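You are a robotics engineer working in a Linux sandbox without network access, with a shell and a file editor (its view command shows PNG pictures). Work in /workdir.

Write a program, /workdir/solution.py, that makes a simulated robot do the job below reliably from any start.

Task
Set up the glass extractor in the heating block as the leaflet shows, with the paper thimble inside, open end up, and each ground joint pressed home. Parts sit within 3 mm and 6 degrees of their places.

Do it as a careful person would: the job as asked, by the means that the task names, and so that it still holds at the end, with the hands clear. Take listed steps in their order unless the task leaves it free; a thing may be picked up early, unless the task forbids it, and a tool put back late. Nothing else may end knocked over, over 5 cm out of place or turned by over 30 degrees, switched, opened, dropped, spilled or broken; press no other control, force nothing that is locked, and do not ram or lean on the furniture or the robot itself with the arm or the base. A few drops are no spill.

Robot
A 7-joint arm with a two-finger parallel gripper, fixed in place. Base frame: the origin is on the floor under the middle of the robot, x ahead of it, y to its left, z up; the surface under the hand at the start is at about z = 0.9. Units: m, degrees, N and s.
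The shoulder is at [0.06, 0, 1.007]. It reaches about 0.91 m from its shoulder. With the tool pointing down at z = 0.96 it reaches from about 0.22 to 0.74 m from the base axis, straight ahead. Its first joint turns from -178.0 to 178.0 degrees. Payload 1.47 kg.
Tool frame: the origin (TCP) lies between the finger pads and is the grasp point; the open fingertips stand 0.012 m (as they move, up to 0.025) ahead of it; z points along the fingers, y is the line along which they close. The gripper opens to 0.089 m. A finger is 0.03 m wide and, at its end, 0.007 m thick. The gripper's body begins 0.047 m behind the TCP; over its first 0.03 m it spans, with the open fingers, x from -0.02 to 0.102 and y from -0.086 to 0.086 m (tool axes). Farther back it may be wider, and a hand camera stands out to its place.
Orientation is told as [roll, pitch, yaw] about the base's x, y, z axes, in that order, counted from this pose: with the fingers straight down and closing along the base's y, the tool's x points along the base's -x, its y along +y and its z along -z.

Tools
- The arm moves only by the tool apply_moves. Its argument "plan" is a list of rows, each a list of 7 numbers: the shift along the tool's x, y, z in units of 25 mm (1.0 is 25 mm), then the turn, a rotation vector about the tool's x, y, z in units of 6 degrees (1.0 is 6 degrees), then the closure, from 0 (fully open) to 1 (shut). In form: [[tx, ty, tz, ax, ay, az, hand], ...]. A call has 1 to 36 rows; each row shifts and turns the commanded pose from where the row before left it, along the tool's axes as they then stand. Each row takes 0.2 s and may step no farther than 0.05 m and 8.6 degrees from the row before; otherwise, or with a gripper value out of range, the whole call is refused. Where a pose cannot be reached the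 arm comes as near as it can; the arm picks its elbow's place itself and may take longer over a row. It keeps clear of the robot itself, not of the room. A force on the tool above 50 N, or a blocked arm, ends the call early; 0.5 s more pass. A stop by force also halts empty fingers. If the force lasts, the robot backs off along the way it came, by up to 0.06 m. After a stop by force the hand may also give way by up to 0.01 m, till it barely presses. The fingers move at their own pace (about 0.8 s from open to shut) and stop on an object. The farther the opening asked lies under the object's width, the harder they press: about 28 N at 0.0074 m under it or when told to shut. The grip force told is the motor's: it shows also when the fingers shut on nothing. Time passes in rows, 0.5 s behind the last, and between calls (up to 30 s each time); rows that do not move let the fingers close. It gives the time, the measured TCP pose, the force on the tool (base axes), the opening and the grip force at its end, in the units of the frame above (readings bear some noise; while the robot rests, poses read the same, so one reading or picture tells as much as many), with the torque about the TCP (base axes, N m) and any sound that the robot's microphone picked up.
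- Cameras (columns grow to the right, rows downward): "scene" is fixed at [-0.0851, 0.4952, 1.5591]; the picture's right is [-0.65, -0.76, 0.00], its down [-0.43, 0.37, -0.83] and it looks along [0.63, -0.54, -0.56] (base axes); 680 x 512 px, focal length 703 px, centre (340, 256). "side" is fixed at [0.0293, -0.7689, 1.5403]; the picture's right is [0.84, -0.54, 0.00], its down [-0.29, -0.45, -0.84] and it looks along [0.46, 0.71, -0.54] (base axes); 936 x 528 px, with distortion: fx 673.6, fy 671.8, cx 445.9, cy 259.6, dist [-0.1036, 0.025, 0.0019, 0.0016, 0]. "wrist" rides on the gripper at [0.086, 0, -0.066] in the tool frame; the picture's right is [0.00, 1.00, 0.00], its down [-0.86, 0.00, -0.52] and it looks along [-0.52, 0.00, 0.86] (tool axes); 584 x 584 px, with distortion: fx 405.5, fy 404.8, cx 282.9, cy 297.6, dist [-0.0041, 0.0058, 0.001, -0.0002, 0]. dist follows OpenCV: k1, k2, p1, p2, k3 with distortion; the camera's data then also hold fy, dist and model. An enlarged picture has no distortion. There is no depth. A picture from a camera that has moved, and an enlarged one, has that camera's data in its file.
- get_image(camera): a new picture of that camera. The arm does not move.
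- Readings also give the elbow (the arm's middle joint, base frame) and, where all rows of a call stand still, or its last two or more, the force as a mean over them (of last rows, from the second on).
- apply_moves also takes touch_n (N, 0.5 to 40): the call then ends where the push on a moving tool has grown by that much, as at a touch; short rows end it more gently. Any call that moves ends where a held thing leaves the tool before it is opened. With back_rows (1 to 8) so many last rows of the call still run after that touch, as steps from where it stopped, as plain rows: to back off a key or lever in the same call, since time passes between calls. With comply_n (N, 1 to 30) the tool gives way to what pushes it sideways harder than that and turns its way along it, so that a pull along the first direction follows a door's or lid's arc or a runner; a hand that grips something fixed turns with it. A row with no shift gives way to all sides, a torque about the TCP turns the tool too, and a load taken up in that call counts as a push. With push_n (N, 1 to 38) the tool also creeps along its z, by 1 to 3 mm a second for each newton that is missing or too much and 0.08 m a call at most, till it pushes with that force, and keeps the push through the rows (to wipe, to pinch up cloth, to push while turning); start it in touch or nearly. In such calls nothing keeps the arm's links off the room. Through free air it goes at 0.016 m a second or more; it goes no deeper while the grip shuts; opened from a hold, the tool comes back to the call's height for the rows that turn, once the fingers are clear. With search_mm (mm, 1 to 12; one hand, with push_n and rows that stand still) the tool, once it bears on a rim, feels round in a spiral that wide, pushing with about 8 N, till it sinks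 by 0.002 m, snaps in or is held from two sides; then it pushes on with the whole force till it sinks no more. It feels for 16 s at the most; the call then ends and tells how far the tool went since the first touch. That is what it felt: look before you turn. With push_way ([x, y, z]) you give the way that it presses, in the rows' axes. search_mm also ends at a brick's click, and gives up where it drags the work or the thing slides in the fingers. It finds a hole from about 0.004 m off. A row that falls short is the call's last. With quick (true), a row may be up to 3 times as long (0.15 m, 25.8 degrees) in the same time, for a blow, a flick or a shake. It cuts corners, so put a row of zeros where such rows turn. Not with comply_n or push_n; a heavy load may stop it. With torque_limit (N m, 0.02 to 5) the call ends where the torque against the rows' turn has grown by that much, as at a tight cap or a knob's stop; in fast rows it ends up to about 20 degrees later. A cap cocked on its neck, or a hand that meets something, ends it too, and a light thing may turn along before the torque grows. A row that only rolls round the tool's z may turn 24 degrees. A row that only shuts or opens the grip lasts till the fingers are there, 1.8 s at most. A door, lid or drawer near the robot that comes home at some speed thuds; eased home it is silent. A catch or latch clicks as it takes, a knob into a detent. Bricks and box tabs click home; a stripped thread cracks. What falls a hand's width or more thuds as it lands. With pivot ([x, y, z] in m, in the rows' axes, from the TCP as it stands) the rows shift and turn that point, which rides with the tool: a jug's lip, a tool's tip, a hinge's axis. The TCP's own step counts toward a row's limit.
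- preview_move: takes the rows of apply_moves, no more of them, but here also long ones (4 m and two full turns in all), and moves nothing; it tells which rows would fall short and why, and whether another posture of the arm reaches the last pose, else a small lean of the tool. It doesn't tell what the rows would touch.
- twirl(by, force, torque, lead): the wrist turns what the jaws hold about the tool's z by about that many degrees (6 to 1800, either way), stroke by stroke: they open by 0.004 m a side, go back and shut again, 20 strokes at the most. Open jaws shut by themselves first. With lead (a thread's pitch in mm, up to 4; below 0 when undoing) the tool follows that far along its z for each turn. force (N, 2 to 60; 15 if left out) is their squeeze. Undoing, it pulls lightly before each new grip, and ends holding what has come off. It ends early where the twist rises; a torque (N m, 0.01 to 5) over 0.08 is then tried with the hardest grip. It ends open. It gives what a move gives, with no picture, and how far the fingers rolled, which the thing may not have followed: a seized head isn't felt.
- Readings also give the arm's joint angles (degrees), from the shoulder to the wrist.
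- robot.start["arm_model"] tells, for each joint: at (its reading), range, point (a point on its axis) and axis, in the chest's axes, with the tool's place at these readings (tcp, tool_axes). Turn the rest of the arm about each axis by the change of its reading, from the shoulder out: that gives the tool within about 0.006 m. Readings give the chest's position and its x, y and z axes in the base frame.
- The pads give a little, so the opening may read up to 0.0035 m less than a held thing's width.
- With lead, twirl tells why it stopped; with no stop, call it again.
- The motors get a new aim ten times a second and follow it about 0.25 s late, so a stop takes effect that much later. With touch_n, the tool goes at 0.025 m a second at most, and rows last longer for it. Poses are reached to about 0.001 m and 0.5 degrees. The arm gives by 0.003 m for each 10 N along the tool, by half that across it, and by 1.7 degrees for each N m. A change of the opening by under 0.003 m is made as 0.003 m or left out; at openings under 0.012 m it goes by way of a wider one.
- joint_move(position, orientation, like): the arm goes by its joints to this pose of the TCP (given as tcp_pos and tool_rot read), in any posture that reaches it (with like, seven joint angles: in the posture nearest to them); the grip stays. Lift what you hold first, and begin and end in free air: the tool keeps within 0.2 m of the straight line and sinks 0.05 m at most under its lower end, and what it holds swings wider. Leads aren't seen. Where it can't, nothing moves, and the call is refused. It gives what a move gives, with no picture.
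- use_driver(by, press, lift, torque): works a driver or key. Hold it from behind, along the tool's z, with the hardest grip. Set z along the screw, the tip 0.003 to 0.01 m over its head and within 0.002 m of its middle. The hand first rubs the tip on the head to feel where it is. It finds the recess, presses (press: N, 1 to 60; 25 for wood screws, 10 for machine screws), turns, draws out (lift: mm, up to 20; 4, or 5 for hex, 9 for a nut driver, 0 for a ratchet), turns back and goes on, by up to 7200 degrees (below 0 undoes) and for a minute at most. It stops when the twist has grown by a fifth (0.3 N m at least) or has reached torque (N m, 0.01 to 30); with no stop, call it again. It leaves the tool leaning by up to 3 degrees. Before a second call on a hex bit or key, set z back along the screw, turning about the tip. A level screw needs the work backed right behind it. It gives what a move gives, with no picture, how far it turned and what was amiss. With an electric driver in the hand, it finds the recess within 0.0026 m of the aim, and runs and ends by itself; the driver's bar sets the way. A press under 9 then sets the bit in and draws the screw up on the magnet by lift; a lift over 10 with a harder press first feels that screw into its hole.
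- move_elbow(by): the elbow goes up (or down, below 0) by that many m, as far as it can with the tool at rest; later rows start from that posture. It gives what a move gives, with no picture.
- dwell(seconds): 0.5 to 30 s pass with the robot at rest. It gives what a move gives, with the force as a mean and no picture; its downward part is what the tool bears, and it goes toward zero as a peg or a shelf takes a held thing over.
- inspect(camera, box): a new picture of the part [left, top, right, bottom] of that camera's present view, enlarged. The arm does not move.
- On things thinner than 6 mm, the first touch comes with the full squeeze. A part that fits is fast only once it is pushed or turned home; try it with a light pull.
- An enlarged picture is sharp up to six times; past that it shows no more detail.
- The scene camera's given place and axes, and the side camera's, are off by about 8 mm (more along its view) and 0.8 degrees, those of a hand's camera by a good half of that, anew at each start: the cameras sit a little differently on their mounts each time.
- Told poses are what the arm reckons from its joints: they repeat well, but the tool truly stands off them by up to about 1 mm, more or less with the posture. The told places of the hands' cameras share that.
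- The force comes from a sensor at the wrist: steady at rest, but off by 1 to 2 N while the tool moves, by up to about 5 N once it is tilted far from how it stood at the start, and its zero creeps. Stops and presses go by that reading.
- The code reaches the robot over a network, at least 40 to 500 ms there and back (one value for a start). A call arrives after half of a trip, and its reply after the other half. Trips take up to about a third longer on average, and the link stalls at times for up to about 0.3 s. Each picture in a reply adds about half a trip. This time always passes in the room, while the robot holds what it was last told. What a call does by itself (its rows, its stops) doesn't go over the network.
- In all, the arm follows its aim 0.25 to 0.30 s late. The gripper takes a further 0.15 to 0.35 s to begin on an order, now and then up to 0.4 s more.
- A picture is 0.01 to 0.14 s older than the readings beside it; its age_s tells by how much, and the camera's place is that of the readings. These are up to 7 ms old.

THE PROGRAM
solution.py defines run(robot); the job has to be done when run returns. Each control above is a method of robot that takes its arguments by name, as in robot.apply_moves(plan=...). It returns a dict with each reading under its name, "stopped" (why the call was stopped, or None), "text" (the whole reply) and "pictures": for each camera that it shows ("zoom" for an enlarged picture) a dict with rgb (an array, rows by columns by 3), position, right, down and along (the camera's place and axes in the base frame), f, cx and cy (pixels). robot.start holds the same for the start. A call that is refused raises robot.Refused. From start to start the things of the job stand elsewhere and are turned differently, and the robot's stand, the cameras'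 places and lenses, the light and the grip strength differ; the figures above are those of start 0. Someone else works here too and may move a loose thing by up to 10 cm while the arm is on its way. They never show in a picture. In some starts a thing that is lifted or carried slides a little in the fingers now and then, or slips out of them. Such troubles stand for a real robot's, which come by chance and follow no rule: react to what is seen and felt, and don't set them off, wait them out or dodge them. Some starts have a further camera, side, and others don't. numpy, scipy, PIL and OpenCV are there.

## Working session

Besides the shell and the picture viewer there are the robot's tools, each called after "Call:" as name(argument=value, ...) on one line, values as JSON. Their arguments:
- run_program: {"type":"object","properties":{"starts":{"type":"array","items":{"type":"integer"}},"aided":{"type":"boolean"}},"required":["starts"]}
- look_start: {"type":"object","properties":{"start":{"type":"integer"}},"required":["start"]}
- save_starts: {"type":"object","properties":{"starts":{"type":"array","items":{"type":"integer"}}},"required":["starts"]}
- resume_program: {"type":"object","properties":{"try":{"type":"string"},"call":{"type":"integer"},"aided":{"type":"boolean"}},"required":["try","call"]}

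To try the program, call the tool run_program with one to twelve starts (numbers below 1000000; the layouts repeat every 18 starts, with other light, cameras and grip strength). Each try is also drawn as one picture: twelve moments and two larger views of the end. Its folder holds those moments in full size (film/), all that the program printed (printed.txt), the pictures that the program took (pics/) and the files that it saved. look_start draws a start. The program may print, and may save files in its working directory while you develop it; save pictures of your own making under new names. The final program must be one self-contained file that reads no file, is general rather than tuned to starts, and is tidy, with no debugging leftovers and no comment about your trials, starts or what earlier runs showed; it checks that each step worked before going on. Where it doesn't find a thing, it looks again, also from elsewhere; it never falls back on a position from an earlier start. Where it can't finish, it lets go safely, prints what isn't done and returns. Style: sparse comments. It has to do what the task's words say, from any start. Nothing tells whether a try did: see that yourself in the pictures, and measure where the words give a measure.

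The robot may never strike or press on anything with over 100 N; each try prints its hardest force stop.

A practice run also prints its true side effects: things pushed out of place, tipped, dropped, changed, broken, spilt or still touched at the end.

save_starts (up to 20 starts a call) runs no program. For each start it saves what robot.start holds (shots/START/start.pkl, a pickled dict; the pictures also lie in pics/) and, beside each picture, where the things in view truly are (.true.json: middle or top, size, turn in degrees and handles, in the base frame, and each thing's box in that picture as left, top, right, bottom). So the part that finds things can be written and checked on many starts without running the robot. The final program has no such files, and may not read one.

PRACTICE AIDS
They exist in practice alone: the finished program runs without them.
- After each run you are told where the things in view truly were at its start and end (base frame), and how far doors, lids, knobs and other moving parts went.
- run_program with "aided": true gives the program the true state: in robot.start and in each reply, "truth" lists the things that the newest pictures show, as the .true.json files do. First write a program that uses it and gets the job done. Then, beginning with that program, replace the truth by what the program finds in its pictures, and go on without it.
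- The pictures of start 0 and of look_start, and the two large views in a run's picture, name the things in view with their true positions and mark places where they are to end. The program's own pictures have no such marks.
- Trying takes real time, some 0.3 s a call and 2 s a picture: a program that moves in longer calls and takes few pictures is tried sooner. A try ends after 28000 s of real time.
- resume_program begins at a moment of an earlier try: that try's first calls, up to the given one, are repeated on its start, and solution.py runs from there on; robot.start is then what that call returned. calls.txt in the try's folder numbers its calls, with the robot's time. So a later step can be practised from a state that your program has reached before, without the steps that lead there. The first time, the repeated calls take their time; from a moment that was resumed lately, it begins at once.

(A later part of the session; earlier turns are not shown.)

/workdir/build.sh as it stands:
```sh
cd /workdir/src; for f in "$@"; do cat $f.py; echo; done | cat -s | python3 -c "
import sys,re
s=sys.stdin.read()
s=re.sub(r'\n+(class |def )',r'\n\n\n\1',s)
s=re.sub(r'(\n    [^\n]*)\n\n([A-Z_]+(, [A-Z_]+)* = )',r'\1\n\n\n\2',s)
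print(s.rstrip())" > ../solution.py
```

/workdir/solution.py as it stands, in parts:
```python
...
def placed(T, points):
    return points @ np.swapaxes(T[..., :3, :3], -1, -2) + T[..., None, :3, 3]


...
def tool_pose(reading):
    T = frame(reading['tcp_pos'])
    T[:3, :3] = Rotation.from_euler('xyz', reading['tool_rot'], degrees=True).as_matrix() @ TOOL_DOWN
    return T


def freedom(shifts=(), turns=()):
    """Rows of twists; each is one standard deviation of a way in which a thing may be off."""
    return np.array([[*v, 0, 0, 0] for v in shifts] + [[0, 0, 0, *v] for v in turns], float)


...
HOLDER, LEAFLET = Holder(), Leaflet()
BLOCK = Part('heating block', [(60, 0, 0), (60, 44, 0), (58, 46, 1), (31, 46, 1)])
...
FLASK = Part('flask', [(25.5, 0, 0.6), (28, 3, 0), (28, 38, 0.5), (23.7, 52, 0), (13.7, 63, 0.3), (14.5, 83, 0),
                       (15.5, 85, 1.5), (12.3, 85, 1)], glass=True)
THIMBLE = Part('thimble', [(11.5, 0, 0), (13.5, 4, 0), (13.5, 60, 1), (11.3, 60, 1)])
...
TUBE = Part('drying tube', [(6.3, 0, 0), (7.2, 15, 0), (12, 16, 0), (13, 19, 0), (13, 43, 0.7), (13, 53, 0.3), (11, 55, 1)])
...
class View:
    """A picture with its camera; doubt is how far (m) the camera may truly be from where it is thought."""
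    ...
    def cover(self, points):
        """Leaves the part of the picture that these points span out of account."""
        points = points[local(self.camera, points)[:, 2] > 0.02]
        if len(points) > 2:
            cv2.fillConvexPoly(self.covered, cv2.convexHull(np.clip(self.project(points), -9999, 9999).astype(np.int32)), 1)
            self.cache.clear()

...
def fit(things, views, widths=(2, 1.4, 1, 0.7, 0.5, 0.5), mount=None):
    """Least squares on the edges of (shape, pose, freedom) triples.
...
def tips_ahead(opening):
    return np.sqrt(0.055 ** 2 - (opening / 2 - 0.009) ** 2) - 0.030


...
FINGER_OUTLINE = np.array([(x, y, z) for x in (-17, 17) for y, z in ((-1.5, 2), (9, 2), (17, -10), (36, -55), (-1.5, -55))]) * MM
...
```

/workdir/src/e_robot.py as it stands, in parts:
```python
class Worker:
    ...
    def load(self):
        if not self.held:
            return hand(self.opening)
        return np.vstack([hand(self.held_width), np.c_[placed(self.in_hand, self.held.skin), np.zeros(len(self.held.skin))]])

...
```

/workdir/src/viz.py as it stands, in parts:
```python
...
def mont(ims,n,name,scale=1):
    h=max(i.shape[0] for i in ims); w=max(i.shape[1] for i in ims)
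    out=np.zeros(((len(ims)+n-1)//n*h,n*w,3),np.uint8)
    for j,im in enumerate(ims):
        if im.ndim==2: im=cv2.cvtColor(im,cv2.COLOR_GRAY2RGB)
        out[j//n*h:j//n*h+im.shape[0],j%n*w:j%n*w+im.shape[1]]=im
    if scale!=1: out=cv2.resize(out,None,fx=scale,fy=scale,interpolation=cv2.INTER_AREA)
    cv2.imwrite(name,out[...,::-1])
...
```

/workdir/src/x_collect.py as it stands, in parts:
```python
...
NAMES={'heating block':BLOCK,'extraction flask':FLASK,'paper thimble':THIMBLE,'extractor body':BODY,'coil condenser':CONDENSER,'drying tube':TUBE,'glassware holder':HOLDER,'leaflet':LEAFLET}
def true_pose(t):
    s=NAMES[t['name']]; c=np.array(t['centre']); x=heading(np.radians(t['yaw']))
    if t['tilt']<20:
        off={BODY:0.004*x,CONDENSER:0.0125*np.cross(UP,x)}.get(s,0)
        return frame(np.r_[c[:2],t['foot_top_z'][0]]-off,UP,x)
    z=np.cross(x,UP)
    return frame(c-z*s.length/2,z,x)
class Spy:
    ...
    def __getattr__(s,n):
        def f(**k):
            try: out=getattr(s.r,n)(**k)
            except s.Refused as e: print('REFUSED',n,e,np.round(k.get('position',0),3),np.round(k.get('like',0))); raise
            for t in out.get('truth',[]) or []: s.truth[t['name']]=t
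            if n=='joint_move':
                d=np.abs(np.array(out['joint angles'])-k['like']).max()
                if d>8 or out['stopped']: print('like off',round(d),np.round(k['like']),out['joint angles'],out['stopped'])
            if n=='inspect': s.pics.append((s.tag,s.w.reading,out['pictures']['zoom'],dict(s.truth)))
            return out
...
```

Call:
run_program(starts=[1,2,4,5,6,7,8,9,10,11,12,13], aided=true)

```text
start 1: the program ran to its end; ended at 79 s after 48 calls; force stops 0; side effects: none; picture: runs/013_start1/film.png
truly, at the start (base frame, m): heating block middle [0.476, -0.062, 0.923], turned 96.0 degrees; extraction flask middle [0.554, 0.327, 0.942], turned -40.0 degrees; paper thimble middle [0.54, 0.185, 0.93], turned 21.0 degrees; extractor body middle [0.628, 0.094, 0.918], turned -32.0 degrees; coil condenser middle [0.522, 0.051, 0.915], turned -48.0 degrees; drying tube middle [0.617, -0.258, 0.948], turned -85.0 degrees
truly, at the end (base frame, m): heating block middle [0.476, -0.062, 0.923], turned 96.0 degrees; extraction flask middle [0.554, 0.327, 0.942], turned -40.0 degrees; paper thimble middle [0.54, 0.185, 0.93], turned 21.0 degrees; extractor body middle [0.628, 0.094, 0.918], turned -32.0 degrees; coil condenser middle [0.522, 0.051, 0.915], turned -48.0 degrees; drying tube middle [0.617, -0.258, 0.948], turned -85.0 degrees; glassware holder middle [0.609, -0.178, 0.918], turned -85.0 degrees; leaflet middle [0.831, 0.079, 1.033], turned -90.0 degrees
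truly, parts that move: jet pump knob turns from 0 (shut) to 180 (open) degrees: 0 at the start, 0 to 0 on the way, 0 at the end
8 known
like off 8 [ 25.   6.  -0. 102.  -7.  71. -92.] [17.4, 6.6, 8.4, 102.1, -8.3, 71.1, -91.9] None

start 2: the program ran to its end; ended at 82 s after 49 calls; force stops 0; side effects: none; picture: runs/013_start2/film.png
truly, at the start (base frame, m): heating block middle [0.469, -0.04, 0.923], turned -84.0 degrees; extraction flask middle [0.552, 0.178, 0.942], turned 158.0 degrees; paper thimble middle [0.609, 0.048, 0.93], turned 4.0 degrees; extractor body middle [0.681, -0.066, 0.918], turned 8.0 degrees; coil condenser middle [0.69, -0.261, 0.915], turned -14.0 degrees; drying tube middle [0.595, -0.239, 0.948], turned -90.0 degrees; glassware holder middle [0.595, -0.159, 0.918], turned -90.0 degrees
truly, at the end (base frame, m): heating block middle [0.469, -0.04, 0.923], turned -84.0 degrees; extraction flask middle [0.552, 0.178, 0.942], turned 158.0 degrees; paper thimble middle [0.609, 0.048, 0.93], turned 4.0 degrees; extractor body middle [0.681, -0.066, 0.918], turned 8.0 degrees; coil condenser middle [0.69, -0.261, 0.915], turned -14.0 degrees; drying tube middle [0.595, -0.239, 0.948], turned -90.0 degrees; glassware holder middle [0.595, -0.159, 0.918], turned -90.0 degrees; filter flask middle [0.842, -0.601, 1.02], turned 90.0 degrees; spring clamp middle [0.864, -0.561, 1.173], turned 90.0 degrees; filter head middle [0.835, -0.601, 1.143], turned 90.0 degrees; latex tubing middle [1.05, -0.436, 1.072]; jet pump knob middle [1.024, -0.401, 1.184], turned to 0.0 degrees (shut 0.0, open 180.0); media bottle middle [0.814, -0.728, 1.009], turned 118.0 degrees; filter funnel middle [0.842, -0.601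, 1.275], turned 90.0 degrees
truly, parts that move: jet pump knob turns from 0 (shut) to 180 (open) degrees: 0 at the start, 0 to 0 on the way, 0 at the end
8 known
like off 11 [ -5.  -1.  -0. 106.  -1.  82.  -5.] [6.0, -1.0, -10.7, 106.0, -0.6, 81.6, -4.5] None

start 4: the program ran to its end; ended at 91 s after 46 calls; force stops 0; side effects: none; picture: runs/013_start4/film.png
truly, at the start (base frame, m): heating block middle [0.412, -0.156, 0.923], turned -95.0 degrees; extraction flask middle [0.541, 0.031, 0.942], turned -99.0 degrees; paper thimble middle [0.597, 0.161, 0.93], turned -41.0 degrees; extractor body middle [0.526, 0.147, 0.918], turned 179.0 degrees; coil condenser middle [0.638, -0.112, 0.915], turned -3.0 degrees; drying tube middle [0.538, -0.292, 0.948], turned -93.0 degrees; glassware holder middle [0.543, -0.212, 0.918], turned -93.0 degrees
truly, at the end (base frame, m): heating block middle [0.412, -0.156, 0.923], turned -95.0 degrees; extraction flask middle [0.541, 0.031, 0.942], turned -99.0 degrees; paper thimble middle [0.597, 0.161, 0.93], turned -41.0 degrees; extractor body middle [0.526, 0.147, 0.918], turned 179.0 degrees; coil condenser middle [0.638, -0.112, 0.915], turned -3.0 degrees; drying tube middle [0.538, -0.292, 0.948], turned -93.0 degrees; glassware holder middle [0.543, -0.212, 0.918], turned -93.0 degrees; leaflet middle [0.802, 0.077, 1.033], turned -96.0 degrees
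8 known
like off 11 [ 10.   2.  -0. 103.  -7.  76. -78.] [-0.8, 1.8, 10.9, 103.2, -7.4, 76.3, -78.1] None

start 5: the program crashed; ended at 11 s after 9 calls; force stops 0; side effects: none; picture: runs/013_start5/film.png
truly, at the start (base frame, m): heating block middle [0.411, -0.041, 0.923], turned 151.0 degrees; extraction flask middle [0.548, -0.099, 0.942], turned -138.0 degrees; paper thimble middle [0.457, 0.121, 0.93], turned 85.0 degrees; extractor body middle [0.38, -0.384, 0.918], turned 156.0 degrees; coil condenser middle [0.364, -0.235, 0.915], turned 118.0 degrees; drying tube middle [0.527, -0.408, 0.948], turned -100.0 degrees
truly, at the end (base frame, m): heating block middle [0.411, -0.041, 0.923], turned 151.0 degrees; extraction flask middle [0.548, -0.099, 0.942], turned -138.0 degrees; paper thimble middle [0.457, 0.121, 0.93], turned 85.0 degrees; extractor body middle [0.38, -0.384, 0.918], turned 156.0 degrees; coil condenser middle [0.364, -0.235, 0.915], turned 118.0 degrees; drying tube middle [0.527, -0.408, 0.948], turned -100.0 degrees; glassware holder middle [0.541, -0.329, 0.918], turned -100.0 degrees
Traceback (most recent call last):
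  File "solution.py", line 793, in run
    for t in spy.truth.values(): w.bench.poses[NAMES[t['name']]]=true_pose(t)
                                                                 ~~~~~~~~~^^^
  File "solution.py", line 766, in true_pose
    s=NAMES[t['name']]; c=np.array(t['centre']); x=heading(np.radians(t['yaw']))
      ~~~~~^^^^^^^^^^^
KeyError: 'balance plug'

start 6: the program crashed; ended at 11 s after 9 calls; force stops 0; side effects: none; picture: runs/013_start6/film.png
truly, at the start (base frame, m): heating block middle [0.497, 0.102, 0.923], turned 101.0 degrees; extraction flask middle [0.429, 0.259, 0.942], turned -133.0 degrees; paper thimble middle [0.369, 0.138, 0.93], turned 6.0 degrees; extractor body middle [0.397, -0.286, 0.918], turned 133.0 degrees; coil condenser middle [0.307, -0.262, 0.923], turned -5.0 degrees; drying tube middle [0.371, -0.211, 0.948], turned -82.0 degrees; leaflet middle [0.725, 0.237, 1.033], turned -95.0 degrees
truly, at the end (base frame, m): heating block middle [0.497, 0.102, 0.923], turned 101.0 degrees; extraction flask middle [0.429, 0.259, 0.942], turned -133.0 degrees; paper thimble middle [0.369, 0.138, 0.93], turned 6.0 degrees; extractor body middle [0.397, -0.286, 0.918], turned 133.0 degrees; coil condenser middle [0.307, -0.262, 0.923], turned -5.0 degrees; drying tube middle [0.371, -0.211, 0.948], turned -82.0 degrees; glassware holder middle [0.36, -0.132, 0.918], turned -82.0 degrees; spring clamp middle [0.764, -0.512, 1.173], turned 90.0 degrees; filter funnel middle [0.742, -0.551, 1.275], turned 90.0 degrees
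Traceback (most recent call last):
  File "solution.py", line 793, in run
    for t in spy.truth.values(): w.bench.poses[NAMES[t['name']]]=true_pose(t)
                                                                 ~~~~~~~~~^^^
  File "solution.py", line 766, in true_pose
    s=NAMES[t['name']]; c=np.array(t['centre']); x=heading(np.radians(t['yaw']))
      ~~~~~^^^^^^^^^^^
KeyError: 'spring clamp'

start 7: the program ran to its end; ended at 82 s after 45 calls; force stops 0; side effects: none; picture: runs/013_start7/film.png
truly, at the start (base frame, m): heating block middle [0.503, 0.036, 0.923], turned 116.0 degrees; extraction flask middle [0.536, 0.162, 0.942], turned -3.0 degrees; paper thimble middle [0.606, 0.219, 0.93], turned 70.0 degrees; extractor body middle [0.46, -0.125, 0.918], turned 150.0 degrees; coil condenser middle [0.454, -0.206, 0.929], turned -86.0 degrees; drying tube middle [0.576, -0.292, 0.948], turned -93.0 degrees; glassware holder middle [0.58, -0.213, 0.918], turned -93.0 degrees
truly, at the end (base frame, m): heating block middle [0.503, 0.036, 0.923], turned 116.0 degrees; extraction flask middle [0.536, 0.162, 0.942], turned -3.0 degrees; paper thimble middle [0.606, 0.219, 0.93], turned 70.0 degrees; extractor body middle [0.46, -0.125, 0.918], turned 150.0 degrees; coil condenser middle [0.454, -0.206, 0.929], turned -86.0 degrees; drying tube middle [0.576, -0.292, 0.948], turned -93.0 degrees; glassware holder middle [0.58, -0.213, 0.918], turned -93.0 degrees; leaflet middle [0.783, -0.017, 1.033], turned -99.0 degrees
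truly, parts that move: jet pump knob turns from 0 (shut) to 180 (open) degrees: 0 at the start, 0 to 0 on the way, 0 at the end
8 known

start 8: the program crashed; ended at 11 s after 9 calls; force stops 0; side effects: none; picture: runs/013_start8/film.png
truly, at the start (base frame, m): heating block middle [0.509, 0.129, 0.923], turned 94.0 degrees; extraction flask middle [0.462, 0.275, 0.942], turned 127.0 degrees; paper thimble middle [0.54, 0.317, 0.93], turned -2.0 degrees; extractor body middle [0.447, -0.086, 0.918], turned -13.0 degrees; coil condenser middle [0.634, -0.177, 0.915], turned -172.0 degrees; drying tube middle [0.566, -0.226, 0.948], turned -85.0 degrees; glassware holder middle [0.559, -0.146, 0.918], turned -85.0 degrees
truly, at the end (base frame, m): heating block middle [0.509, 0.129, 0.923], turned 94.0 degrees; extraction flask middle [0.462, 0.275, 0.942], turned 127.0 degrees; paper thimble middle [0.54, 0.317, 0.93], turned -2.0 degrees; extractor body middle [0.447, -0.086, 0.918], turned -13.0 degrees; coil condenser middle [0.634, -0.177, 0.915], turned -172.0 degrees; drying tube middle [0.566, -0.226, 0.948], turned -85.0 degrees; leaflet middle [0.77, 0.202, 1.033], turned -86.0 degrees
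Traceback (most recent call last):
  File "solution.py", line 793, in run
    for t in spy.truth.values(): w.bench.poses[NAMES[t['name']]]=true_pose(t)
                                                                 ~~~~~~~~~^^^
  File "solution.py", line 766, in true_pose
    s=NAMES[t['name']]; c=np.array(t['centre']); x=heading(np.radians(t['yaw']))
      ~~~~~^^^^^^^^^^^
KeyError: 'spring clamp'

start 9: the program ran to its end; ended at 68 s after 50 calls; force stops 0; side effects: none; picture: runs/013_start9/film.png
truly, at the start (base frame, m): heating block middle [0.586, 0.079, 0.923], turned -107.0 degrees; extraction flask middle [0.457, 0.034, 0.942], turned -4.0 degrees; paper thimble middle [0.61, 0.362, 0.93], turned -116.0 degrees; extractor body middle [0.707, -0.287, 0.918], turned -65.0 degrees; coil condenser middle [0.473, 0.123, 0.915], turned -89.0 degrees; drying tube middle [0.63, -0.217, 0.948], turned -89.0 degrees
truly, at the end (base frame, m): heating block middle [0.586, 0.079, 0.923], turned -107.0 degrees; extraction flask middle [0.457, 0.034, 0.942], turned -4.0 degrees; paper thimble middle [0.61, 0.362, 0.93], turned -116.0 degrees; extractor body middle [0.707, -0.287, 0.918], turned -65.0 degrees; coil condenser middle [0.473, 0.123, 0.915], turned -89.0 degrees; drying tube middle [0.63, -0.217, 0.948], turned -89.0 degrees; glassware holder middle [0.628, -0.137, 0.918], turned -89.0 degrees; leaflet middle [0.838, 0.142, 1.033], turned -87.0 degrees
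truly, parts that move: jet pump knob turns from 0 (shut) to 180 (open) degrees: 0 at the start, 0 to 0 on the way, 0 at the end
8 known
like off 10 [  3.   3.   0. 104.   6.  70. 121.] [-7.1, 2.9, 10.3, 104.0, 5.5, 69.4, 121.2] None
like off 10 [  4.   5.   5. 102.  -1.  71.   9.] [-5.7, 4.9, 15.3, 101.4, -1.6, 71.1, 9.9] None

start 10: the program ran to its end; ended at 73 s after 48 calls; force stops 0; side effects: none; picture: runs/013_start10/film.png
truly, at the start (base frame, m): heating block middle [0.544, 0.027, 0.923], turned -13.0 degrees; extraction flask middle [0.575, 0.197, 0.942], turned -39.0 degrees; paper thimble middle [0.473, 0.182, 0.93], turned -30.0 degrees; extractor body middle [0.383, -0.148, 0.917], turned -13.0 degrees; coil condenser middle [0.485, -0.346, 0.918], turned 69.0 degrees; drying tube middle [0.428, -0.283, 0.948], turned -99.0 degrees
truly, at the end (base frame, m): heating block middle [0.544, 0.027, 0.923], turned -13.0 degrees; extraction flask middle [0.575, 0.197, 0.942], turned -39.0 degrees; paper thimble middle [0.473, 0.182, 0.93], turned -30.0 degrees; extractor body middle [0.383, -0.148, 0.917], turned -13.0 degrees; coil condenser middle [0.485, -0.346, 0.918], turned 69.0 degrees; drying tube middle [0.428, -0.283, 0.948], turned -99.0 degrees; glassware holder middle [0.441, -0.204, 0.918], turned -99.0 degrees; leaflet middle [0.79, -0.094, 1.033], turned -88.0 degrees
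8 known
like off 15 [ 10.   3.  -0. 103.  -7.  75. -78.] [-4.4, 2.8, 15.3, 103.0, -7.8, 75.7, -77.3] None
like off 15 [-7.  3.  3. 98. -2. 75. 26.] [-21.0, 3.0, 17.6, 97.6, -3.3, 75.0, 27.2] None
like off 13 [ -8.  -2.   1. 111.  -0.  72.  23.] [4.4, -2.6, -11.3, 111.0, -0.6, 72.1, 23.4] None
like off 10 [ -40.    0.   -0.  106.    4.   77. -131.] [-30.4, 0.4, -9.5, 105.9, 4.2, 77.0, -131.0] None

start 11: the program ran to its end; ended at 82 s after 49 calls; force stops 0; side effects: none; picture: runs/013_start11/film.png
truly, at the start (base frame, m): heating block middle [0.47, 0.01, 0.923], turned -107.0 degrees; extraction flask middle [0.597, 0.24, 0.942], turned 119.0 degrees; paper thimble middle [0.582, -0.051, 0.93], turned -88.0 degrees; extractor body middle [0.481, 0.213, 0.918], turned 118.0 degrees; coil condenser middle [0.617, 0.029, 0.915], turned -61.0 degrees; drying tube middle [0.542, -0.31, 0.948], turned -97.0 degrees; glassware holder middle [0.552, -0.231, 0.918], turned -97.0 degrees
truly, at the end (base frame, m): heating block middle [0.47, 0.01, 0.923], turned -107.0 degrees; extraction flask middle [0.597, 0.24, 0.942], turned 119.0 degrees; paper thimble middle [0.582, -0.051, 0.93], turned -88.0 degrees; extractor body middle [0.481, 0.213, 0.918], turned 118.0 degrees; coil condenser middle [0.617, 0.029, 0.915], turned -61.0 degrees; drying tube middle [0.542, -0.31, 0.948], turned -97.0 degrees; leaflet middle [0.832, -0.015, 1.033], turned -99.0 degrees; glassware holder middle [0.552, -0.231, 0.918], turned -97.0 degrees
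8 known
like off 9 [ 26.  -1.   0. 108.   5.  74. -96.] [16.3, -1.3, 9.1, 107.9, 5.7, 73.9, -96.3] None

start 12: the program ran to its end; ended at 78 s after 51 calls; force stops 0; side effects: none; picture: runs/013_start12/film.png
truly, at the start (base frame, m): heating block middle [0.538, 0.044, 0.923], turned -129.0 degrees; extraction flask middle [0.612, 0.22, 0.942], turned -130.0 degrees; paper thimble middle [0.489, 0.353, 0.93], turned -126.0 degrees; extractor body middle [0.594, -0.3, 0.918], turned 139.0 degrees; coil condenser middle [0.46, -0.175, 0.915], turned 40.0 degrees; drying tube middle [0.514, -0.32, 0.948], turned -105.0 degrees; glassware holder middle [0.534, -0.243, 0.918], turned -105.0 degrees
truly, at the end (base frame, m): heating block middle [0.538, 0.044, 0.923], turned -129.0 degrees; extraction flask middle [0.612, 0.22, 0.942], turned -130.0 degrees; paper thimble middle [0.489, 0.353, 0.93], turned -126.0 degrees; extractor body middle [0.594, -0.3, 0.918], turned 139.0 degrees; coil condenser middle [0.46, -0.175, 0.915], turned 40.0 degrees; drying tube middle [0.514, -0.32, 0.948], turned -105.0 degrees; glassware holder middle [0.534, -0.243, 0.918], turned -105.0 degrees; leaflet middle [0.806, 0.062, 1.033], turned -89.0 degrees
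truly, parts that move: jet pump knob turns from 0 (shut) to 180 (open) degrees: 0 at the start, 0 to 0 on the way, 0 at the end
8 known
like off 12 [-28.   2.  -0. 105.   4.  79.  31.] [-16.3, 1.9, -11.6, 104.9, 3.9, 79.1, 31.3] None

start 13: the program ran to its end; ended at 70 s after 50 calls; force stops 0; side effects: none; picture: runs/013_start13/film.png
truly, at the start (base frame, m): heating block middle [0.472, 0.169, 0.923], turned 10.0 degrees; extraction flask middle [0.574, 0.31, 0.942], turned 86.0 degrees; paper thimble middle [0.491, 0.298, 0.93], turned 27.0 degrees; extractor body middle [0.572, -0.28, 0.918], turned 61.0 degrees; coil condenser middle [0.541, 0.015, 0.915], turned -143.0 degrees; drying tube middle [0.553, -0.195, 0.948], turned -69.0 degrees; glassware holder middle [0.524, -0.12, 0.918], turned -69.0 degrees
truly, at the end (base frame, m): heating block middle [0.472, 0.169, 0.923], turned 10.0 degrees; extraction flask middle [0.574, 0.31, 0.942], turned 86.0 degrees; paper thimble middle [0.491, 0.298, 0.93], turned 27.0 degrees; extractor body middle [0.572, -0.28, 0.918], turned 61.0 degrees; coil condenser middle [0.541, 0.015, 0.915], turned -143.0 degrees; drying tube middle [0.553, -0.195, 0.948], turned -69.0 degrees; glassware holder middle [0.524, -0.12, 0.918], turned -69.0 degrees; leaflet middle [0.803, 0.147, 1.033], turned -104.0 degrees
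8 known
like off 11 [  9.   2.  -0. 106.  -7.  73. -79.] [-2.2, 1.7, 11.1, 106.3, -7.4, 73.0, -78.9] None
```

Call:
run_program(starts=[14,15,16,17], aided=true)

```text
start 14: the program ran to its end; ended at 60 s after 45 calls; force stops 0; side effects: none; picture: runs/014_start14/film.png
truly, at the start (base frame, m): heating block middle [0.447, 0.195, 0.923], turned -146.0 degrees; extraction flask middle [0.634, 0.401, 0.942], turned 114.0 degrees; paper thimble middle [0.572, 0.032, 0.93], turned -74.0 degrees; extractor body middle [0.385, -0.16, 0.918], turned 4.0 degrees; coil condenser middle [0.374, -0.04, 0.92], turned 17.0 degrees; drying tube middle [0.455, -0.162, 0.948], turned -89.0 degrees; glassware holder middle [0.454, -0.082, 0.918], turned -89.0 degrees
truly, at the end (base frame, m): heating block middle [0.447, 0.195, 0.923], turned -146.0 degrees; extraction flask middle [0.634, 0.401, 0.942], turned 114.0 degrees; paper thimble middle [0.572, 0.032, 0.93], turned -74.0 degrees; extractor body middle [0.385, -0.16, 0.918], turned 4.0 degrees; coil condenser middle [0.374, -0.04, 0.92], turned 17.0 degrees; drying tube middle [0.455, -0.162, 0.948], turned -89.0 degrees; glassware holder middle [0.454, -0.082, 0.918], turned -89.0 degrees; leaflet middle [0.737, 0.0, 1.033], turned -81.0 degrees
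8 known
like off 9 [ 27.   4.  -0. 101.  -0.  82.  -3.] [18.4, 3.6, 8.8, 100.7, -0.8, 82.6, -2.6] None

start 15: the program ran to its end; ended at 64 s after 46 calls; force stops 0; side effects: none; picture: runs/014_start15/film.png
truly, at the start (base frame, m): heating block middle [0.515, 0.009, 0.923], turned 72.0 degrees; extraction flask middle [0.534, 0.189, 0.942], turned 147.0 degrees; paper thimble middle [0.663, 0.21, 0.93], turned -98.0 degrees; extractor body middle [0.672, -0.136, 0.918], turned -142.0 degrees; coil condenser middle [0.699, -0.015, 0.919], turned 147.0 degrees; drying tube middle [0.603, -0.346, 0.948], turned -91.0 degrees
truly, at the end (base frame, m): heating block middle [0.515, 0.009, 0.923], turned 72.0 degrees; extraction flask middle [0.534, 0.189, 0.942], turned 147.0 degrees; paper thimble middle [0.663, 0.21, 0.93], turned -98.0 degrees; extractor body middle [0.672, -0.136, 0.918], turned -142.0 degrees; coil condenser middle [0.699, -0.015, 0.919], turned 147.0 degrees; drying tube middle [0.603, -0.346, 0.948], turned -91.0 degrees; leaflet middle [0.829, -0.011, 1.033], turned -91.0 degrees; glassware holder middle [0.604, -0.266, 0.918], turned -91.0 degrees
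8 known

start 16: the program crashed; ended at 13 s after 9 calls; force stops 0; side effects: none; picture: runs/014_start16/film.png
truly, at the start (base frame, m): heating block middle [0.571, 0.134, 0.923], turned 169.0 degrees; extraction flask middle [0.542, 0.268, 0.942], turned -25.0 degrees; paper thimble middle [0.412, 0.108, 0.93], turned 155.0 degrees; extractor body middle [0.438, -0.008, 0.918], turned -74.0 degrees; coil condenser middle [0.654, -0.165, 0.915], turned -13.0 degrees; drying tube middle [0.55, -0.21, 0.948], turned -90.0 degrees; glassware holder middle [0.55, -0.13, 0.918], turned -90.0 degrees
truly, at the end (base frame, m): heating block middle [0.571, 0.134, 0.923], turned 169.0 degrees; extraction flask middle [0.542, 0.268, 0.942], turned -25.0 degrees; paper thimble middle [0.412, 0.108, 0.93], turned 155.0 degrees; extractor body middle [0.438, -0.008, 0.918], turned -74.0 degrees; coil condenser middle [0.654, -0.165, 0.915], turned -13.0 degrees; drying tube middle [0.55, -0.21, 0.948], turned -90.0 degrees; leaflet middle [0.798, 0.202, 1.033], turned -91.0 degrees
Traceback (most recent call last):
  File "solution.py", line 793, in run
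    for t in spy.truth.values(): w.bench.poses[NAMES[t['name']]]=true_pose(t)
                                                                 ~~~~~~~~~^^^
  File "solution.py", line 766, in true_pose
    s=NAMES[t['name']]; c=np.array(t['centre']); x=heading(np.radians(t['yaw']))
      ~~~~~^^^^^^^^^^^
KeyError: 'filter head'

start 17: the program ran to its end; ended at 81 s after 49 calls; force stops 0; side effects: none; picture: runs/014_start17/film.png
truly, at the start (base frame, m): heating block middle [0.646, 0.152, 0.923], turned -145.0 degrees; extraction flask middle [0.459, -0.092, 0.942], turned -151.0 degrees; paper thimble middle [0.606, 0.28, 0.93], turned 29.0 degrees; extractor body middle [0.512, 0.255, 0.918], turned 66.0 degrees; coil condenser middle [0.693, 0.027, 0.916], turned -49.0 degrees; drying tube middle [0.587, -0.208, 0.948], turned -95.0 degrees
truly, at the end (base frame, m): heating block middle [0.646, 0.152, 0.923], turned -145.0 degrees; extraction flask middle [0.459, -0.092, 0.942], turned -151.0 degrees; paper thimble middle [0.606, 0.28, 0.93], turned 29.0 degrees; extractor body middle [0.512, 0.255, 0.918], turned 66.0 degrees; coil condenser middle [0.693, 0.027, 0.916], turned -49.0 degrees; drying tube middle [0.587, -0.208, 0.948], turned -95.0 degrees; leaflet middle [0.837, 0.11, 1.033], turned -95.0 degrees; glassware holder middle [0.595, -0.128, 0.918], turned -95.0 degrees
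8 known
```

```bash
cd /workdir; sed -i "s/        for t in spy.truth.values(): w.bench.poses\[NAMES\[t\['name'\]\]\]=true_pose(t)/        for t in spy.truth.values():\n            if t['name'] in NAMES: w.bench.poses[NAMES[t['name']]]=true_pose(t)/; s/if d>8 or/if d>25 or/" src/x_collect.py; bash build.sh a_geo b_parts c_vision d_arm e_robot x_collect
python3 - <<'E'
import sys; sys.path.insert(0,'src')
from viz import *; import pickle
ims=[]
for d in ('012_start3','013_start10','014_start15'):
    st,L=pickle.load(open(f'runs/{d}/log.pkl','rb')); ims+=[l[2]['rgb'] for l in L[:4]]
mont(ims,4,'tmp/a.png',0.85)
E
```

```text
(no output)
```

Call:
run_program(starts=[5,6,8,16], aided=true)

```text
start 5: the program ran to its end; ended at 71 s after 50 calls; force stops 0; side effects: none; picture: runs/015_start5/film.png
truly, at the start (base frame, m): heating block middle [0.411, -0.041, 0.923], turned 151.0 degrees; extraction flask middle [0.548, -0.099, 0.942], turned -138.0 degrees; paper thimble middle [0.457, 0.121, 0.93], turned 85.0 degrees; extractor body middle [0.38, -0.384, 0.918], turned 156.0 degrees; coil condenser middle [0.364, -0.235, 0.915], turned 118.0 degrees; drying tube middle [0.527, -0.408, 0.948], turned -100.0 degrees
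truly, at the end (base frame, m): heating block middle [0.411, -0.041, 0.923], turned 151.0 degrees; extraction flask middle [0.548, -0.099, 0.942], turned -138.0 degrees; paper thimble middle [0.457, 0.121, 0.93], turned 85.0 degrees; extractor body middle [0.38, -0.384, 0.918], turned 156.0 degrees; coil condenser middle [0.364, -0.235, 0.915], turned 118.0 degrees; drying tube middle [0.527, -0.408, 0.948], turned -100.0 degrees; glassware holder middle [0.541, -0.329, 0.918], turned -100.0 degrees; leaflet middle [0.75, -0.187, 1.033], turned -86.0 degrees
truly, parts that move: jet pump knob turns from 0 (shut) to 180 (open) degrees: 0 at the start, 0 to 0 on the way, 0 at the end
9 known

start 6: the program ran to its end; ended at 62 s after 46 calls; force stops 0; side effects: none; picture: runs/015_start6/film.png
truly, at the start (base frame, m): heating block middle [0.497, 0.102, 0.923], turned 101.0 degrees; extraction flask middle [0.429, 0.259, 0.942], turned -133.0 degrees; paper thimble middle [0.369, 0.138, 0.93], turned 6.0 degrees; extractor body middle [0.397, -0.286, 0.918], turned 133.0 degrees; coil condenser middle [0.307, -0.262, 0.923], turned -5.0 degrees; drying tube middle [0.371, -0.211, 0.948], turned -82.0 degrees; leaflet middle [0.725, 0.237, 1.033], turned -95.0 degrees
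truly, at the end (base frame, m): heating block middle [0.497, 0.102, 0.923], turned 101.0 degrees; extraction flask middle [0.347, 0.292, 0.942], turned -128.0 degrees; paper thimble middle [0.369, 0.138, 0.93], turned 6.0 degrees; extractor body middle [0.397, -0.286, 0.918], turned 133.0 degrees; coil condenser middle [0.307, -0.262, 0.923], turned -5.0 degrees; drying tube middle [0.371, -0.211, 0.948], turned -82.0 degrees; glassware holder middle [0.36, -0.132, 0.918], turned -82.0 degrees
10 known

start 8: the program ran to its end; ended at 74 s after 50 calls; force stops 0; side effects: none; picture: runs/015_start8/film.png
truly, at the start (base frame, m): heating block middle [0.509, 0.129, 0.923], turned 94.0 degrees; extraction flask middle [0.462, 0.275, 0.942], turned 127.0 degrees; paper thimble middle [0.54, 0.317, 0.93], turned -2.0 degrees; extractor body middle [0.447, -0.086, 0.918], turned -13.0 degrees; coil condenser middle [0.634, -0.177, 0.915], turned -172.0 degrees; drying tube middle [0.566, -0.226, 0.948], turned -85.0 degrees; glassware holder middle [0.559, -0.146, 0.918], turned -85.0 degrees
truly, at the end (base frame, m): heating block middle [0.509, 0.129, 0.923], turned 94.0 degrees; extraction flask middle [0.462, 0.275, 0.942], turned 127.0 degrees; paper thimble middle [0.54, 0.317, 0.93], turned -2.0 degrees; extractor body middle [0.447, -0.086, 0.918], turned -13.0 degrees; coil condenser middle [0.634, -0.177, 0.915], turned -172.0 degrees; drying tube middle [0.566, -0.226, 0.948], turned -85.0 degrees; glassware holder middle [0.559, -0.146, 0.918], turned -85.0 degrees; leaflet middle [0.77, 0.202, 1.033], turned -86.0 degrees; jet pump knob middle [0.974, -0.352, 1.184], turned to 0.0 degrees (shut 0.0, open 180.0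); filter flask middle [0.792, -0.551, 1.02], turned 90.0 degrees; spring clamp middle [0.814, -0.512, 1.173], turned 90.0 degrees; latex tubing middle [1.0, -0.387, 1.072]
truly, parts that move: jet pump knob turns from 0 (shut) to 180 (open) degrees: 0 at the start, 0 to 0 on the way, 0 at the end
9 known

start 16: the program ran to its end; ended at 72 s after 46 calls; force stops 0; side effects: none; picture: runs/015_start16/film.png
truly, at the start (base frame, m): heating block middle [0.571, 0.134, 0.923], turned 169.0 degrees; extraction flask middle [0.542, 0.268, 0.942], turned -25.0 degrees; paper thimble middle [0.412, 0.108, 0.93], turned 155.0 degrees; extractor body middle [0.438, -0.008, 0.918], turned -74.0 degrees; coil condenser middle [0.654, -0.165, 0.915], turned -13.0 degrees; drying tube middle [0.55, -0.21, 0.948], turned -90.0 degrees; glassware holder middle [0.55, -0.13, 0.918], turned -90.0 degrees
truly, at the end (base frame, m): heating block middle [0.571, 0.134, 0.923], turned 169.0 degrees; extraction flask middle [0.542, 0.268, 0.942], turned -25.0 degrees; paper thimble middle [0.412, 0.108, 0.93], turned 155.0 degrees; extractor body middle [0.438, -0.008, 0.918], turned -74.0 degrees; coil condenser middle [0.654, -0.165, 0.915], turned -13.0 degrees; drying tube middle [0.55, -0.21, 0.948], turned -90.0 degrees; glassware holder middle [0.55, -0.13, 0.918], turned -90.0 degrees; filter flask middle [0.792, -0.551, 1.02], turned 90.0 degrees; filter head middle [0.785, -0.551, 1.143], turned 90.0 degrees
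9 known
```

View /workdir/tmp/a.png

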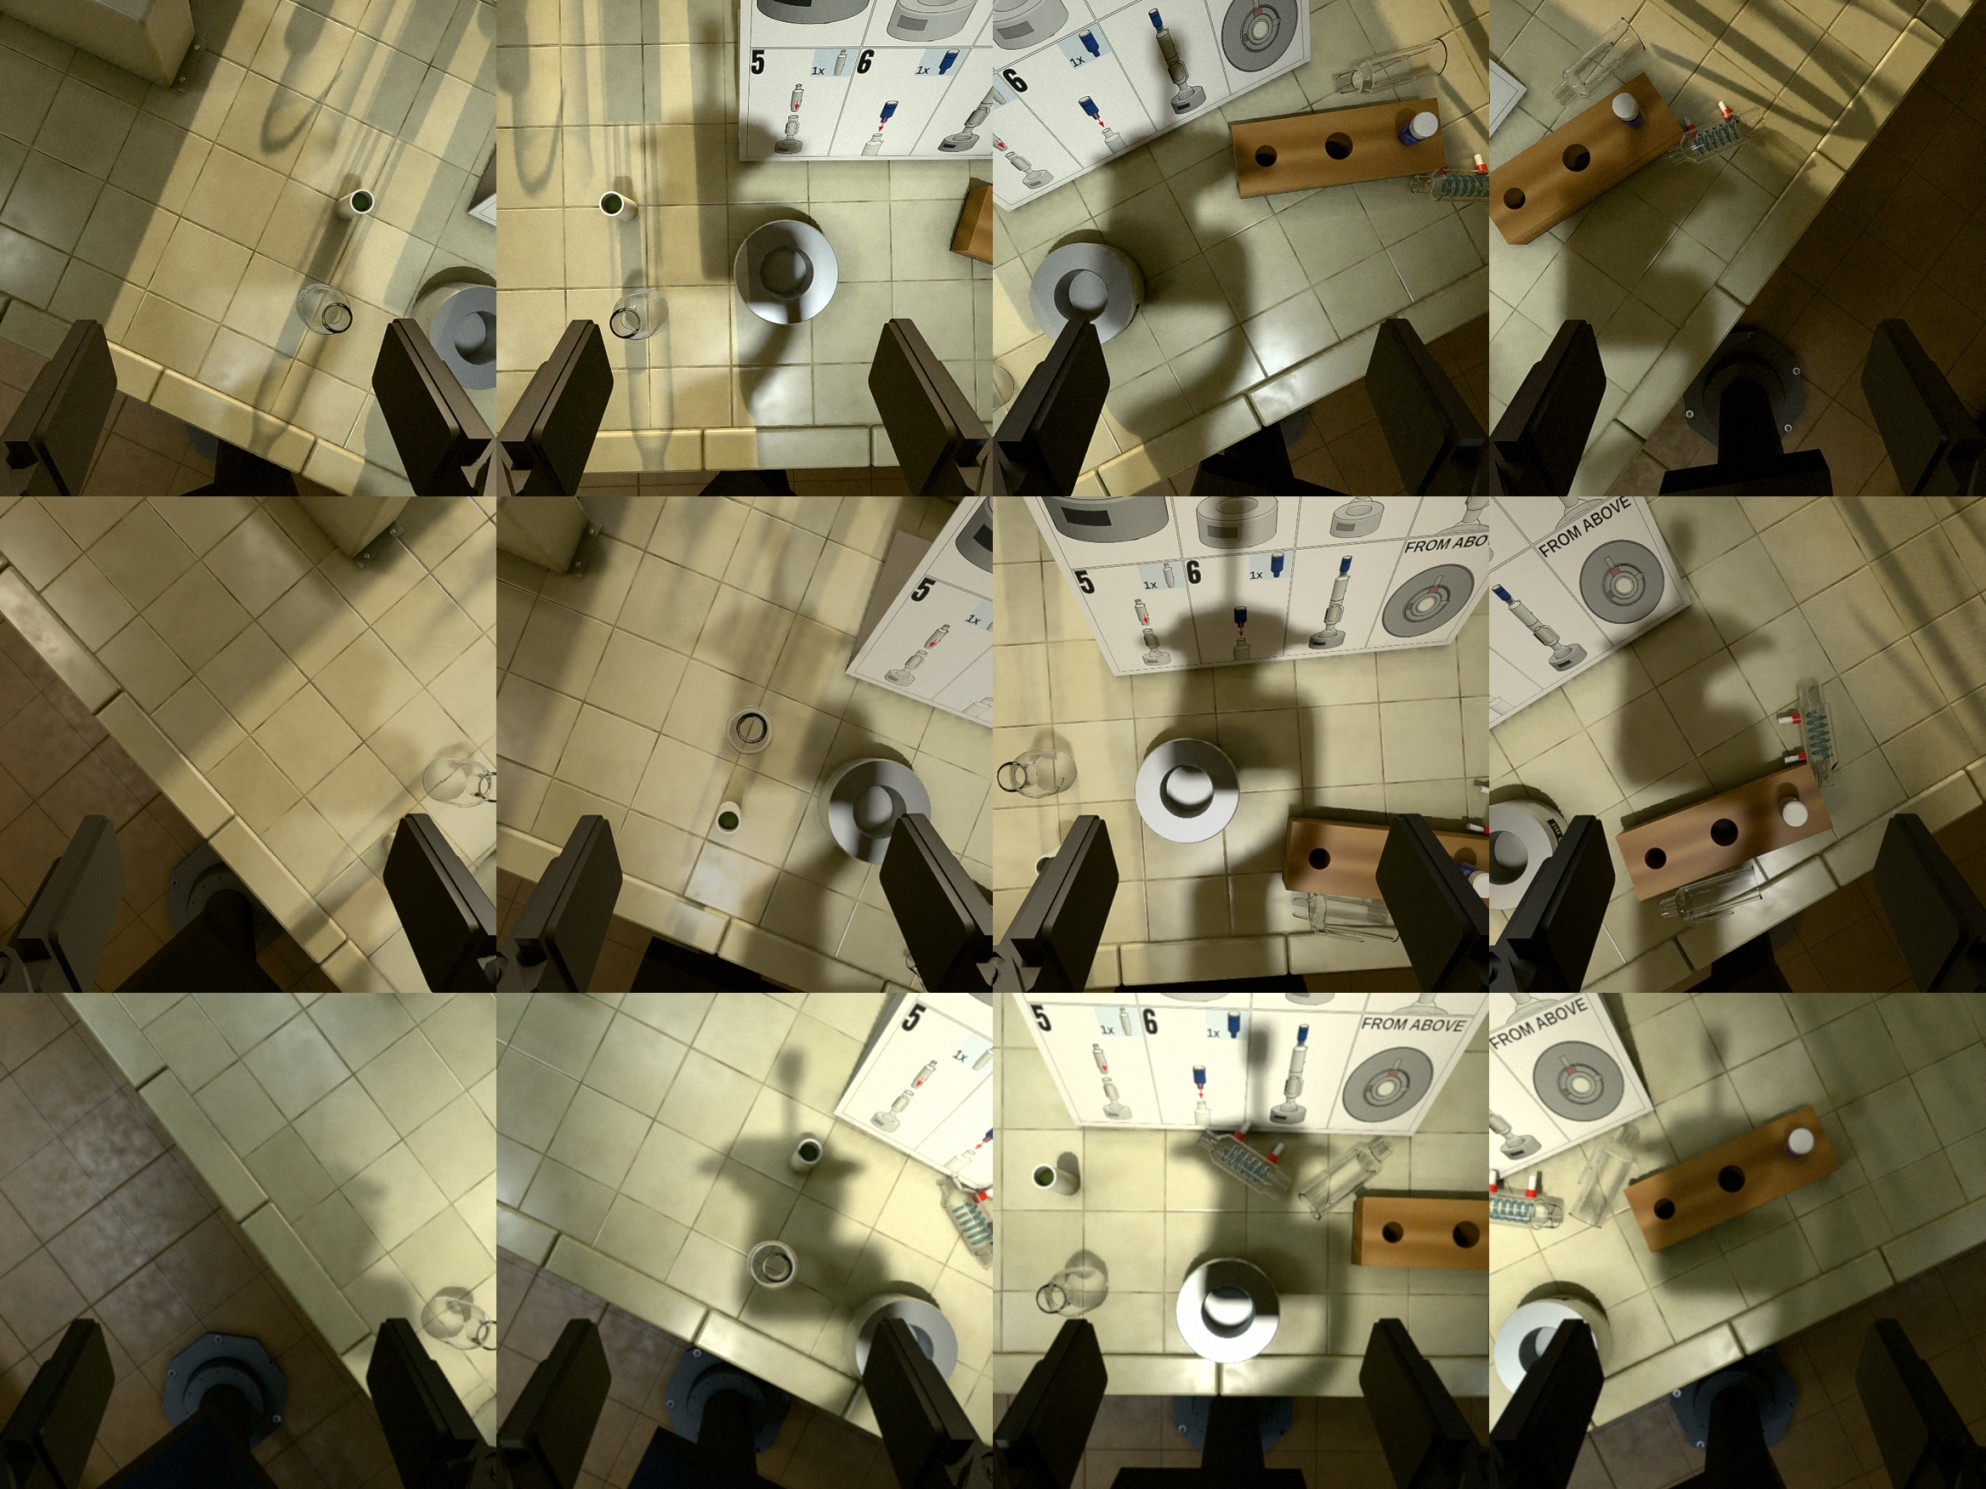

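```bash
cd /workdir; mkdir -p data; for d in runs/01[2-5]_start*; do n=${d##*start}; [ $(stat -c %s $d/log.pkl) -gt 15000000 ] && cp $d/log.pkl data/$n.pkl; done; ls data | wc -l
cat > tmp/common.py <<'E'
import os; os.environ['OPENBLAS_NUM_THREADS']='1'
for f in ['a_geo','b_parts','c_vision','d_arm','e_robot','dbg']+(['f_find'] if os.path.exists('/workdir/src/f_find.py') else []): exec(open(f'/workdir/src/{f}.py').read())
exec(open('/workdir/src/x_collect.py').read().split('class Spy')[0])
cv2.setNumThreads(1)
np.set_printoptions(precision=2,suppress=True,linewidth=170)
def mkview(l,M=np.eye(4),doubt=0.0004):
    v=View(l[2],M,doubt); T=tool_pose(l[1]); w=l[1]['grip_width']
    for side in (1,-1): v.cover(placed(T,(FINGER_OUTLINE+[0,w/2,tips_ahead(w)])*[1,side,1]))
    return v
def load(n):
    st,L=pickle.load(open(f'/workdir/data/{n}.pkl','rb'))
    return st,L,{NAMES[k]:t for k,t in L[-1][3].items() if k in NAMES}
def pmap(f,xs):
    import multiprocessing as mp
    with mp.Pool(2) as p: return p.map(f,xs,1)
E
cat > tmp/t5.py <<'E'
exec(open('tmp/common.py').read())
xy=freedom([(0.01,0,0),(0,0.01,0)]); xyt=freedom([(0.01,0,0),(0,0.01,0)],[(0,0,0.05)])
def one(n):
    st,L,tr=load(n); P={s:true_pose(t) for s,t in tr.items()}
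    out=[]
    for tags,shapes in ((['survey','heating block'],[BLOCK,HOLDER]),(['survey','heating block','holder','flask','thimble','drying tube'],[BLOCK,HOLDER,FLASK,THIMBLE,TUBE])):
        vs=[mkview(l) for l in L if l[0] in tags]
        R,S,M=fit([(s,P[s],xyt if s is HOLDER else xy) for s in shapes],vs,(6,4,3,2,1.4,1,0.7,0.5,0.5),mount=np.eye(4))
        out.append(M)
        txt='%2d '%n+str(M[:3,3]*1000)+str(np.degrees(Rotation.from_matrix(M[:3,:3]).as_rotvec()))+' dz %.1f '%((R[0][2,3]-0.9)*1000)+' '.join(str((T-P[s])[:2,3]*1000) for s,T in zip(shapes,R))
        print(txt,flush=True)
    return M,dict(zip([s.name for s in shapes],R))
res=pmap(one,range(18)); pickle.dump(res,open('data/cal.pkl','wb'))
E
time python3 tmp/t5.py | sort -s -n -k1,1
```

```text
18
 0 [ 0.14  1.05 -3.29][ 0.1  -0.05 -0.26] dz -0.3 [0.98 0.63] [0.69 0.58]
 0 [ 0.05  1.43 -3.44][ 0.13 -0.05 -0.24] dz 0.0 [0.93 0.69] [0.56 0.7 ] [0.31 1.09] [0.01 0.57] [ 0.38 -0.04]
 1 [-2.25  2.48 -6.95][ 0.45  0.51 -0.25] dz -0.3 [-0.34  1.08] [-0.04  0.84]
 1 [-2.06  2.61 -6.87][ 0.45  0.47 -0.26] dz -0.2 [-0.45  1.17] [-0.02  0.99] [-1.5  1.2] [-1.41  0.19] [-0.39  1.16]
 2 [ 1.14 -2.68  0.1 ][-0.1  -0.02  0.3 ] dz 1.0 [-0.04  0.06] [ 0.89 -0.35]
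 2 [ 1.   -3.15  0.47][-0.18  0.02  0.28] dz 0.9 [-0.07  0.12] [ 0.81 -0.35] [ 0.15 -0.06] [ 0.41 -0.13] [ 0.55 -0.39]
 3 [-2.13  1.09 -3.36][0.03 0.35 0.06] dz -0.5 [-0.81 -0.3 ] [-0.  0.]
 3 [-2.31  1.22 -3.27][0.03 0.38 0.12] dz -0.3 [-0.89 -0.31] [-0.34  0.14] [-0.11 -0.52] [-0.33 -0.21] [-0.55 -0.48]
 4 [ 2.48  2.72 -1.02][-0.14  0.37  0.01] dz -0.4 [-0.07  0.61] [-0.48  0.  ]
 4 [ 2.58  2.68 -0.81][-0.16  0.36  0.05] dz -0.5 [-0.13  0.66] [-0.46 -0.06] [-0.39  0.31] [ 0.23 -0.18] [-0. -0.]
 5 [5.49 4.49 4.8 ][-0.52 -0.19  0.05] dz -0.0 [0.15 0.25] [ 0.69 -0.33]
 5 [5.25 4.62 4.85][-0.54 -0.11  0.09] dz 0.2 [0.07 0.16] [ 0.22 -0.57] [ 0.63 -0.24] [0.22 0.37] [ 0.53 -0.39]
 6 [ 2.58 -5.03 -3.45][-0.03 -0.01 -0.05] dz 0.2 [0.31 0.32] [-0.09  0.07]
 6 [ 2.68 -5.15 -3.07][-0.02 -0.01 -0.04] dz -0.0 [0.45 0.26] [ 0.28 -0.03] [ 2.24 -8.22] [-0.17 -0.54] [ 0.4  -0.16]
 7 [ 0.73 -0.53  5.37][-0.03 -0.02 -0.46] dz -0.2 [-0.04  0.99] [0.31 0.84]
 7 [ 0.95 -0.38  5.44][-0.03 -0.06 -0.45] dz -0.0 [-0.13  0.98] [0.23 0.93] [0.43 1.04] [0.38 0.59] [0.28 0.04]
 8 [ 2.26  1.33 -5.07][ 0.12 -0.4   0.21] dz -0.7 [ 0.5  -0.51] [ 0.63 -0.4 ]
 8 [ 2.32  1.4  -4.87][ 0.08 -0.4   0.24] dz -0.5 [ 0.39 -0.51] [ 0.33 -0.31] [0.07 0.11] [0.47 0.55] [-0.11 -0.06]
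 9 [-0.86  2.23  1.4 ][-0.41  0.39 -0.19] dz -0.3 [-0.15 -0.77] [ 0.73 -0.39]
 9 [-0.91  2.07  1.7 ][-0.43  0.41 -0.15] dz -0.4 [-0.16 -0.77] [ 0.55 -0.29] [ 0.72 -0.85] [ 0.89 -0.56] [-0.14 -0.18]
10 [-5.53  1.17 -2.19][-0.22  0.26  0.23] dz -0.3 [ 0.98 -0.02] [1.01 0.45]
10 [-5.5   0.93 -1.95][-0.25  0.29  0.26] dz -0.3 [ 0.97 -0.14] [0.92 0.4 ] [0.4 0.1] [0.91 0.11] [0.78 0.47]
11 [-1.87 -1.77 -2.47][-0.07 -0.42  0.43] dz -0.2 [1.35 0.62] [0.48 0.55]
11 [-1.85 -1.78 -2.36][-0.09 -0.42  0.47] dz -0.2 [1.26 0.61] [0.28 0.41] [1.03 0.43] [ 0.79 -0.43] [ 0.83 -0.11]
12 [ 3.24 -3.5   1.11][0.24 0.2  0.08] dz 0.6 [1.73 0.99] [ 2.02 -0.04]
12 [ 3.35 -3.72  1.41][0.2  0.2  0.06] dz 0.6 [1.63 0.95] [ 2.05 -0.17] [0.99 0.37] [0.7  0.67] [ 1.33 -0.56]
13 [ 2.01 -8.38  4.06][-0.19  0.03 -0.12] dz 0.1 [ 0.21 -0.17] [ 0.55 -0.28]
13 [ 1.92 -8.42  4.3 ][-0.23  0.08 -0.08] dz 0.1 [ 0.19 -0.27] [ 0.38 -0.5 ] [0.17 0.32] [0.24 0.37] [-0.31 -0.33]
14 [ 1.68  0.34 -1.07][ 0.04  0.01 -0.18] dz -0.1 [-0.56 -0.41] [-0.4   0.26]
14 [ 1.79  0.39 -0.94][ 0.05 -0.   -0.16] dz -0.1 [-0.55 -0.35] [-0.34  0.18] [-0.75  0.5 ] [-0.55 -0.03] [-0.57  0.15]
15 [-0.5  -1.9  -5.18][-0.37  0.2  -0.22] dz -0.2 [-0.48 -0.21] [-0.85 -0.53]
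15 [-0.47 -2.07 -4.81][-0.4   0.21 -0.28] dz -0.5 [-0.43 -0.33] [-0.42 -0.58] [-0.02 -0.98] [ 0.06 -0.62] [-1.1  -0.72]
16 [ 0.58 -0.99 -5.38][-0.    0.25  0.29] dz 0.6 [0.49 0.72] [0.92 0.74]
16 [ 0.63 -1.55 -4.91][-0.07  0.25  0.3 ] dz 0.1 [0.48 0.7 ] [0.86 0.64] [ 1.02 -0.01] [0.55 0.6 ] [0.85 0.54]
17 [-4.19  2.38  5.38][-0.02  0.5  -0.43] dz 0.1 [-0.39  0.88] [-1.1   0.53]
17 [-4.11  2.25  5.73][-0.    0.46 -0.45] dz -0.1 [-0.31  0.98] [-0.75  0.73] [-0.17  1.18] [0.07 0.59] [-0.29  0.94]
real	0m54.694s
user	1m32.552s
sys	0m6.983s
```

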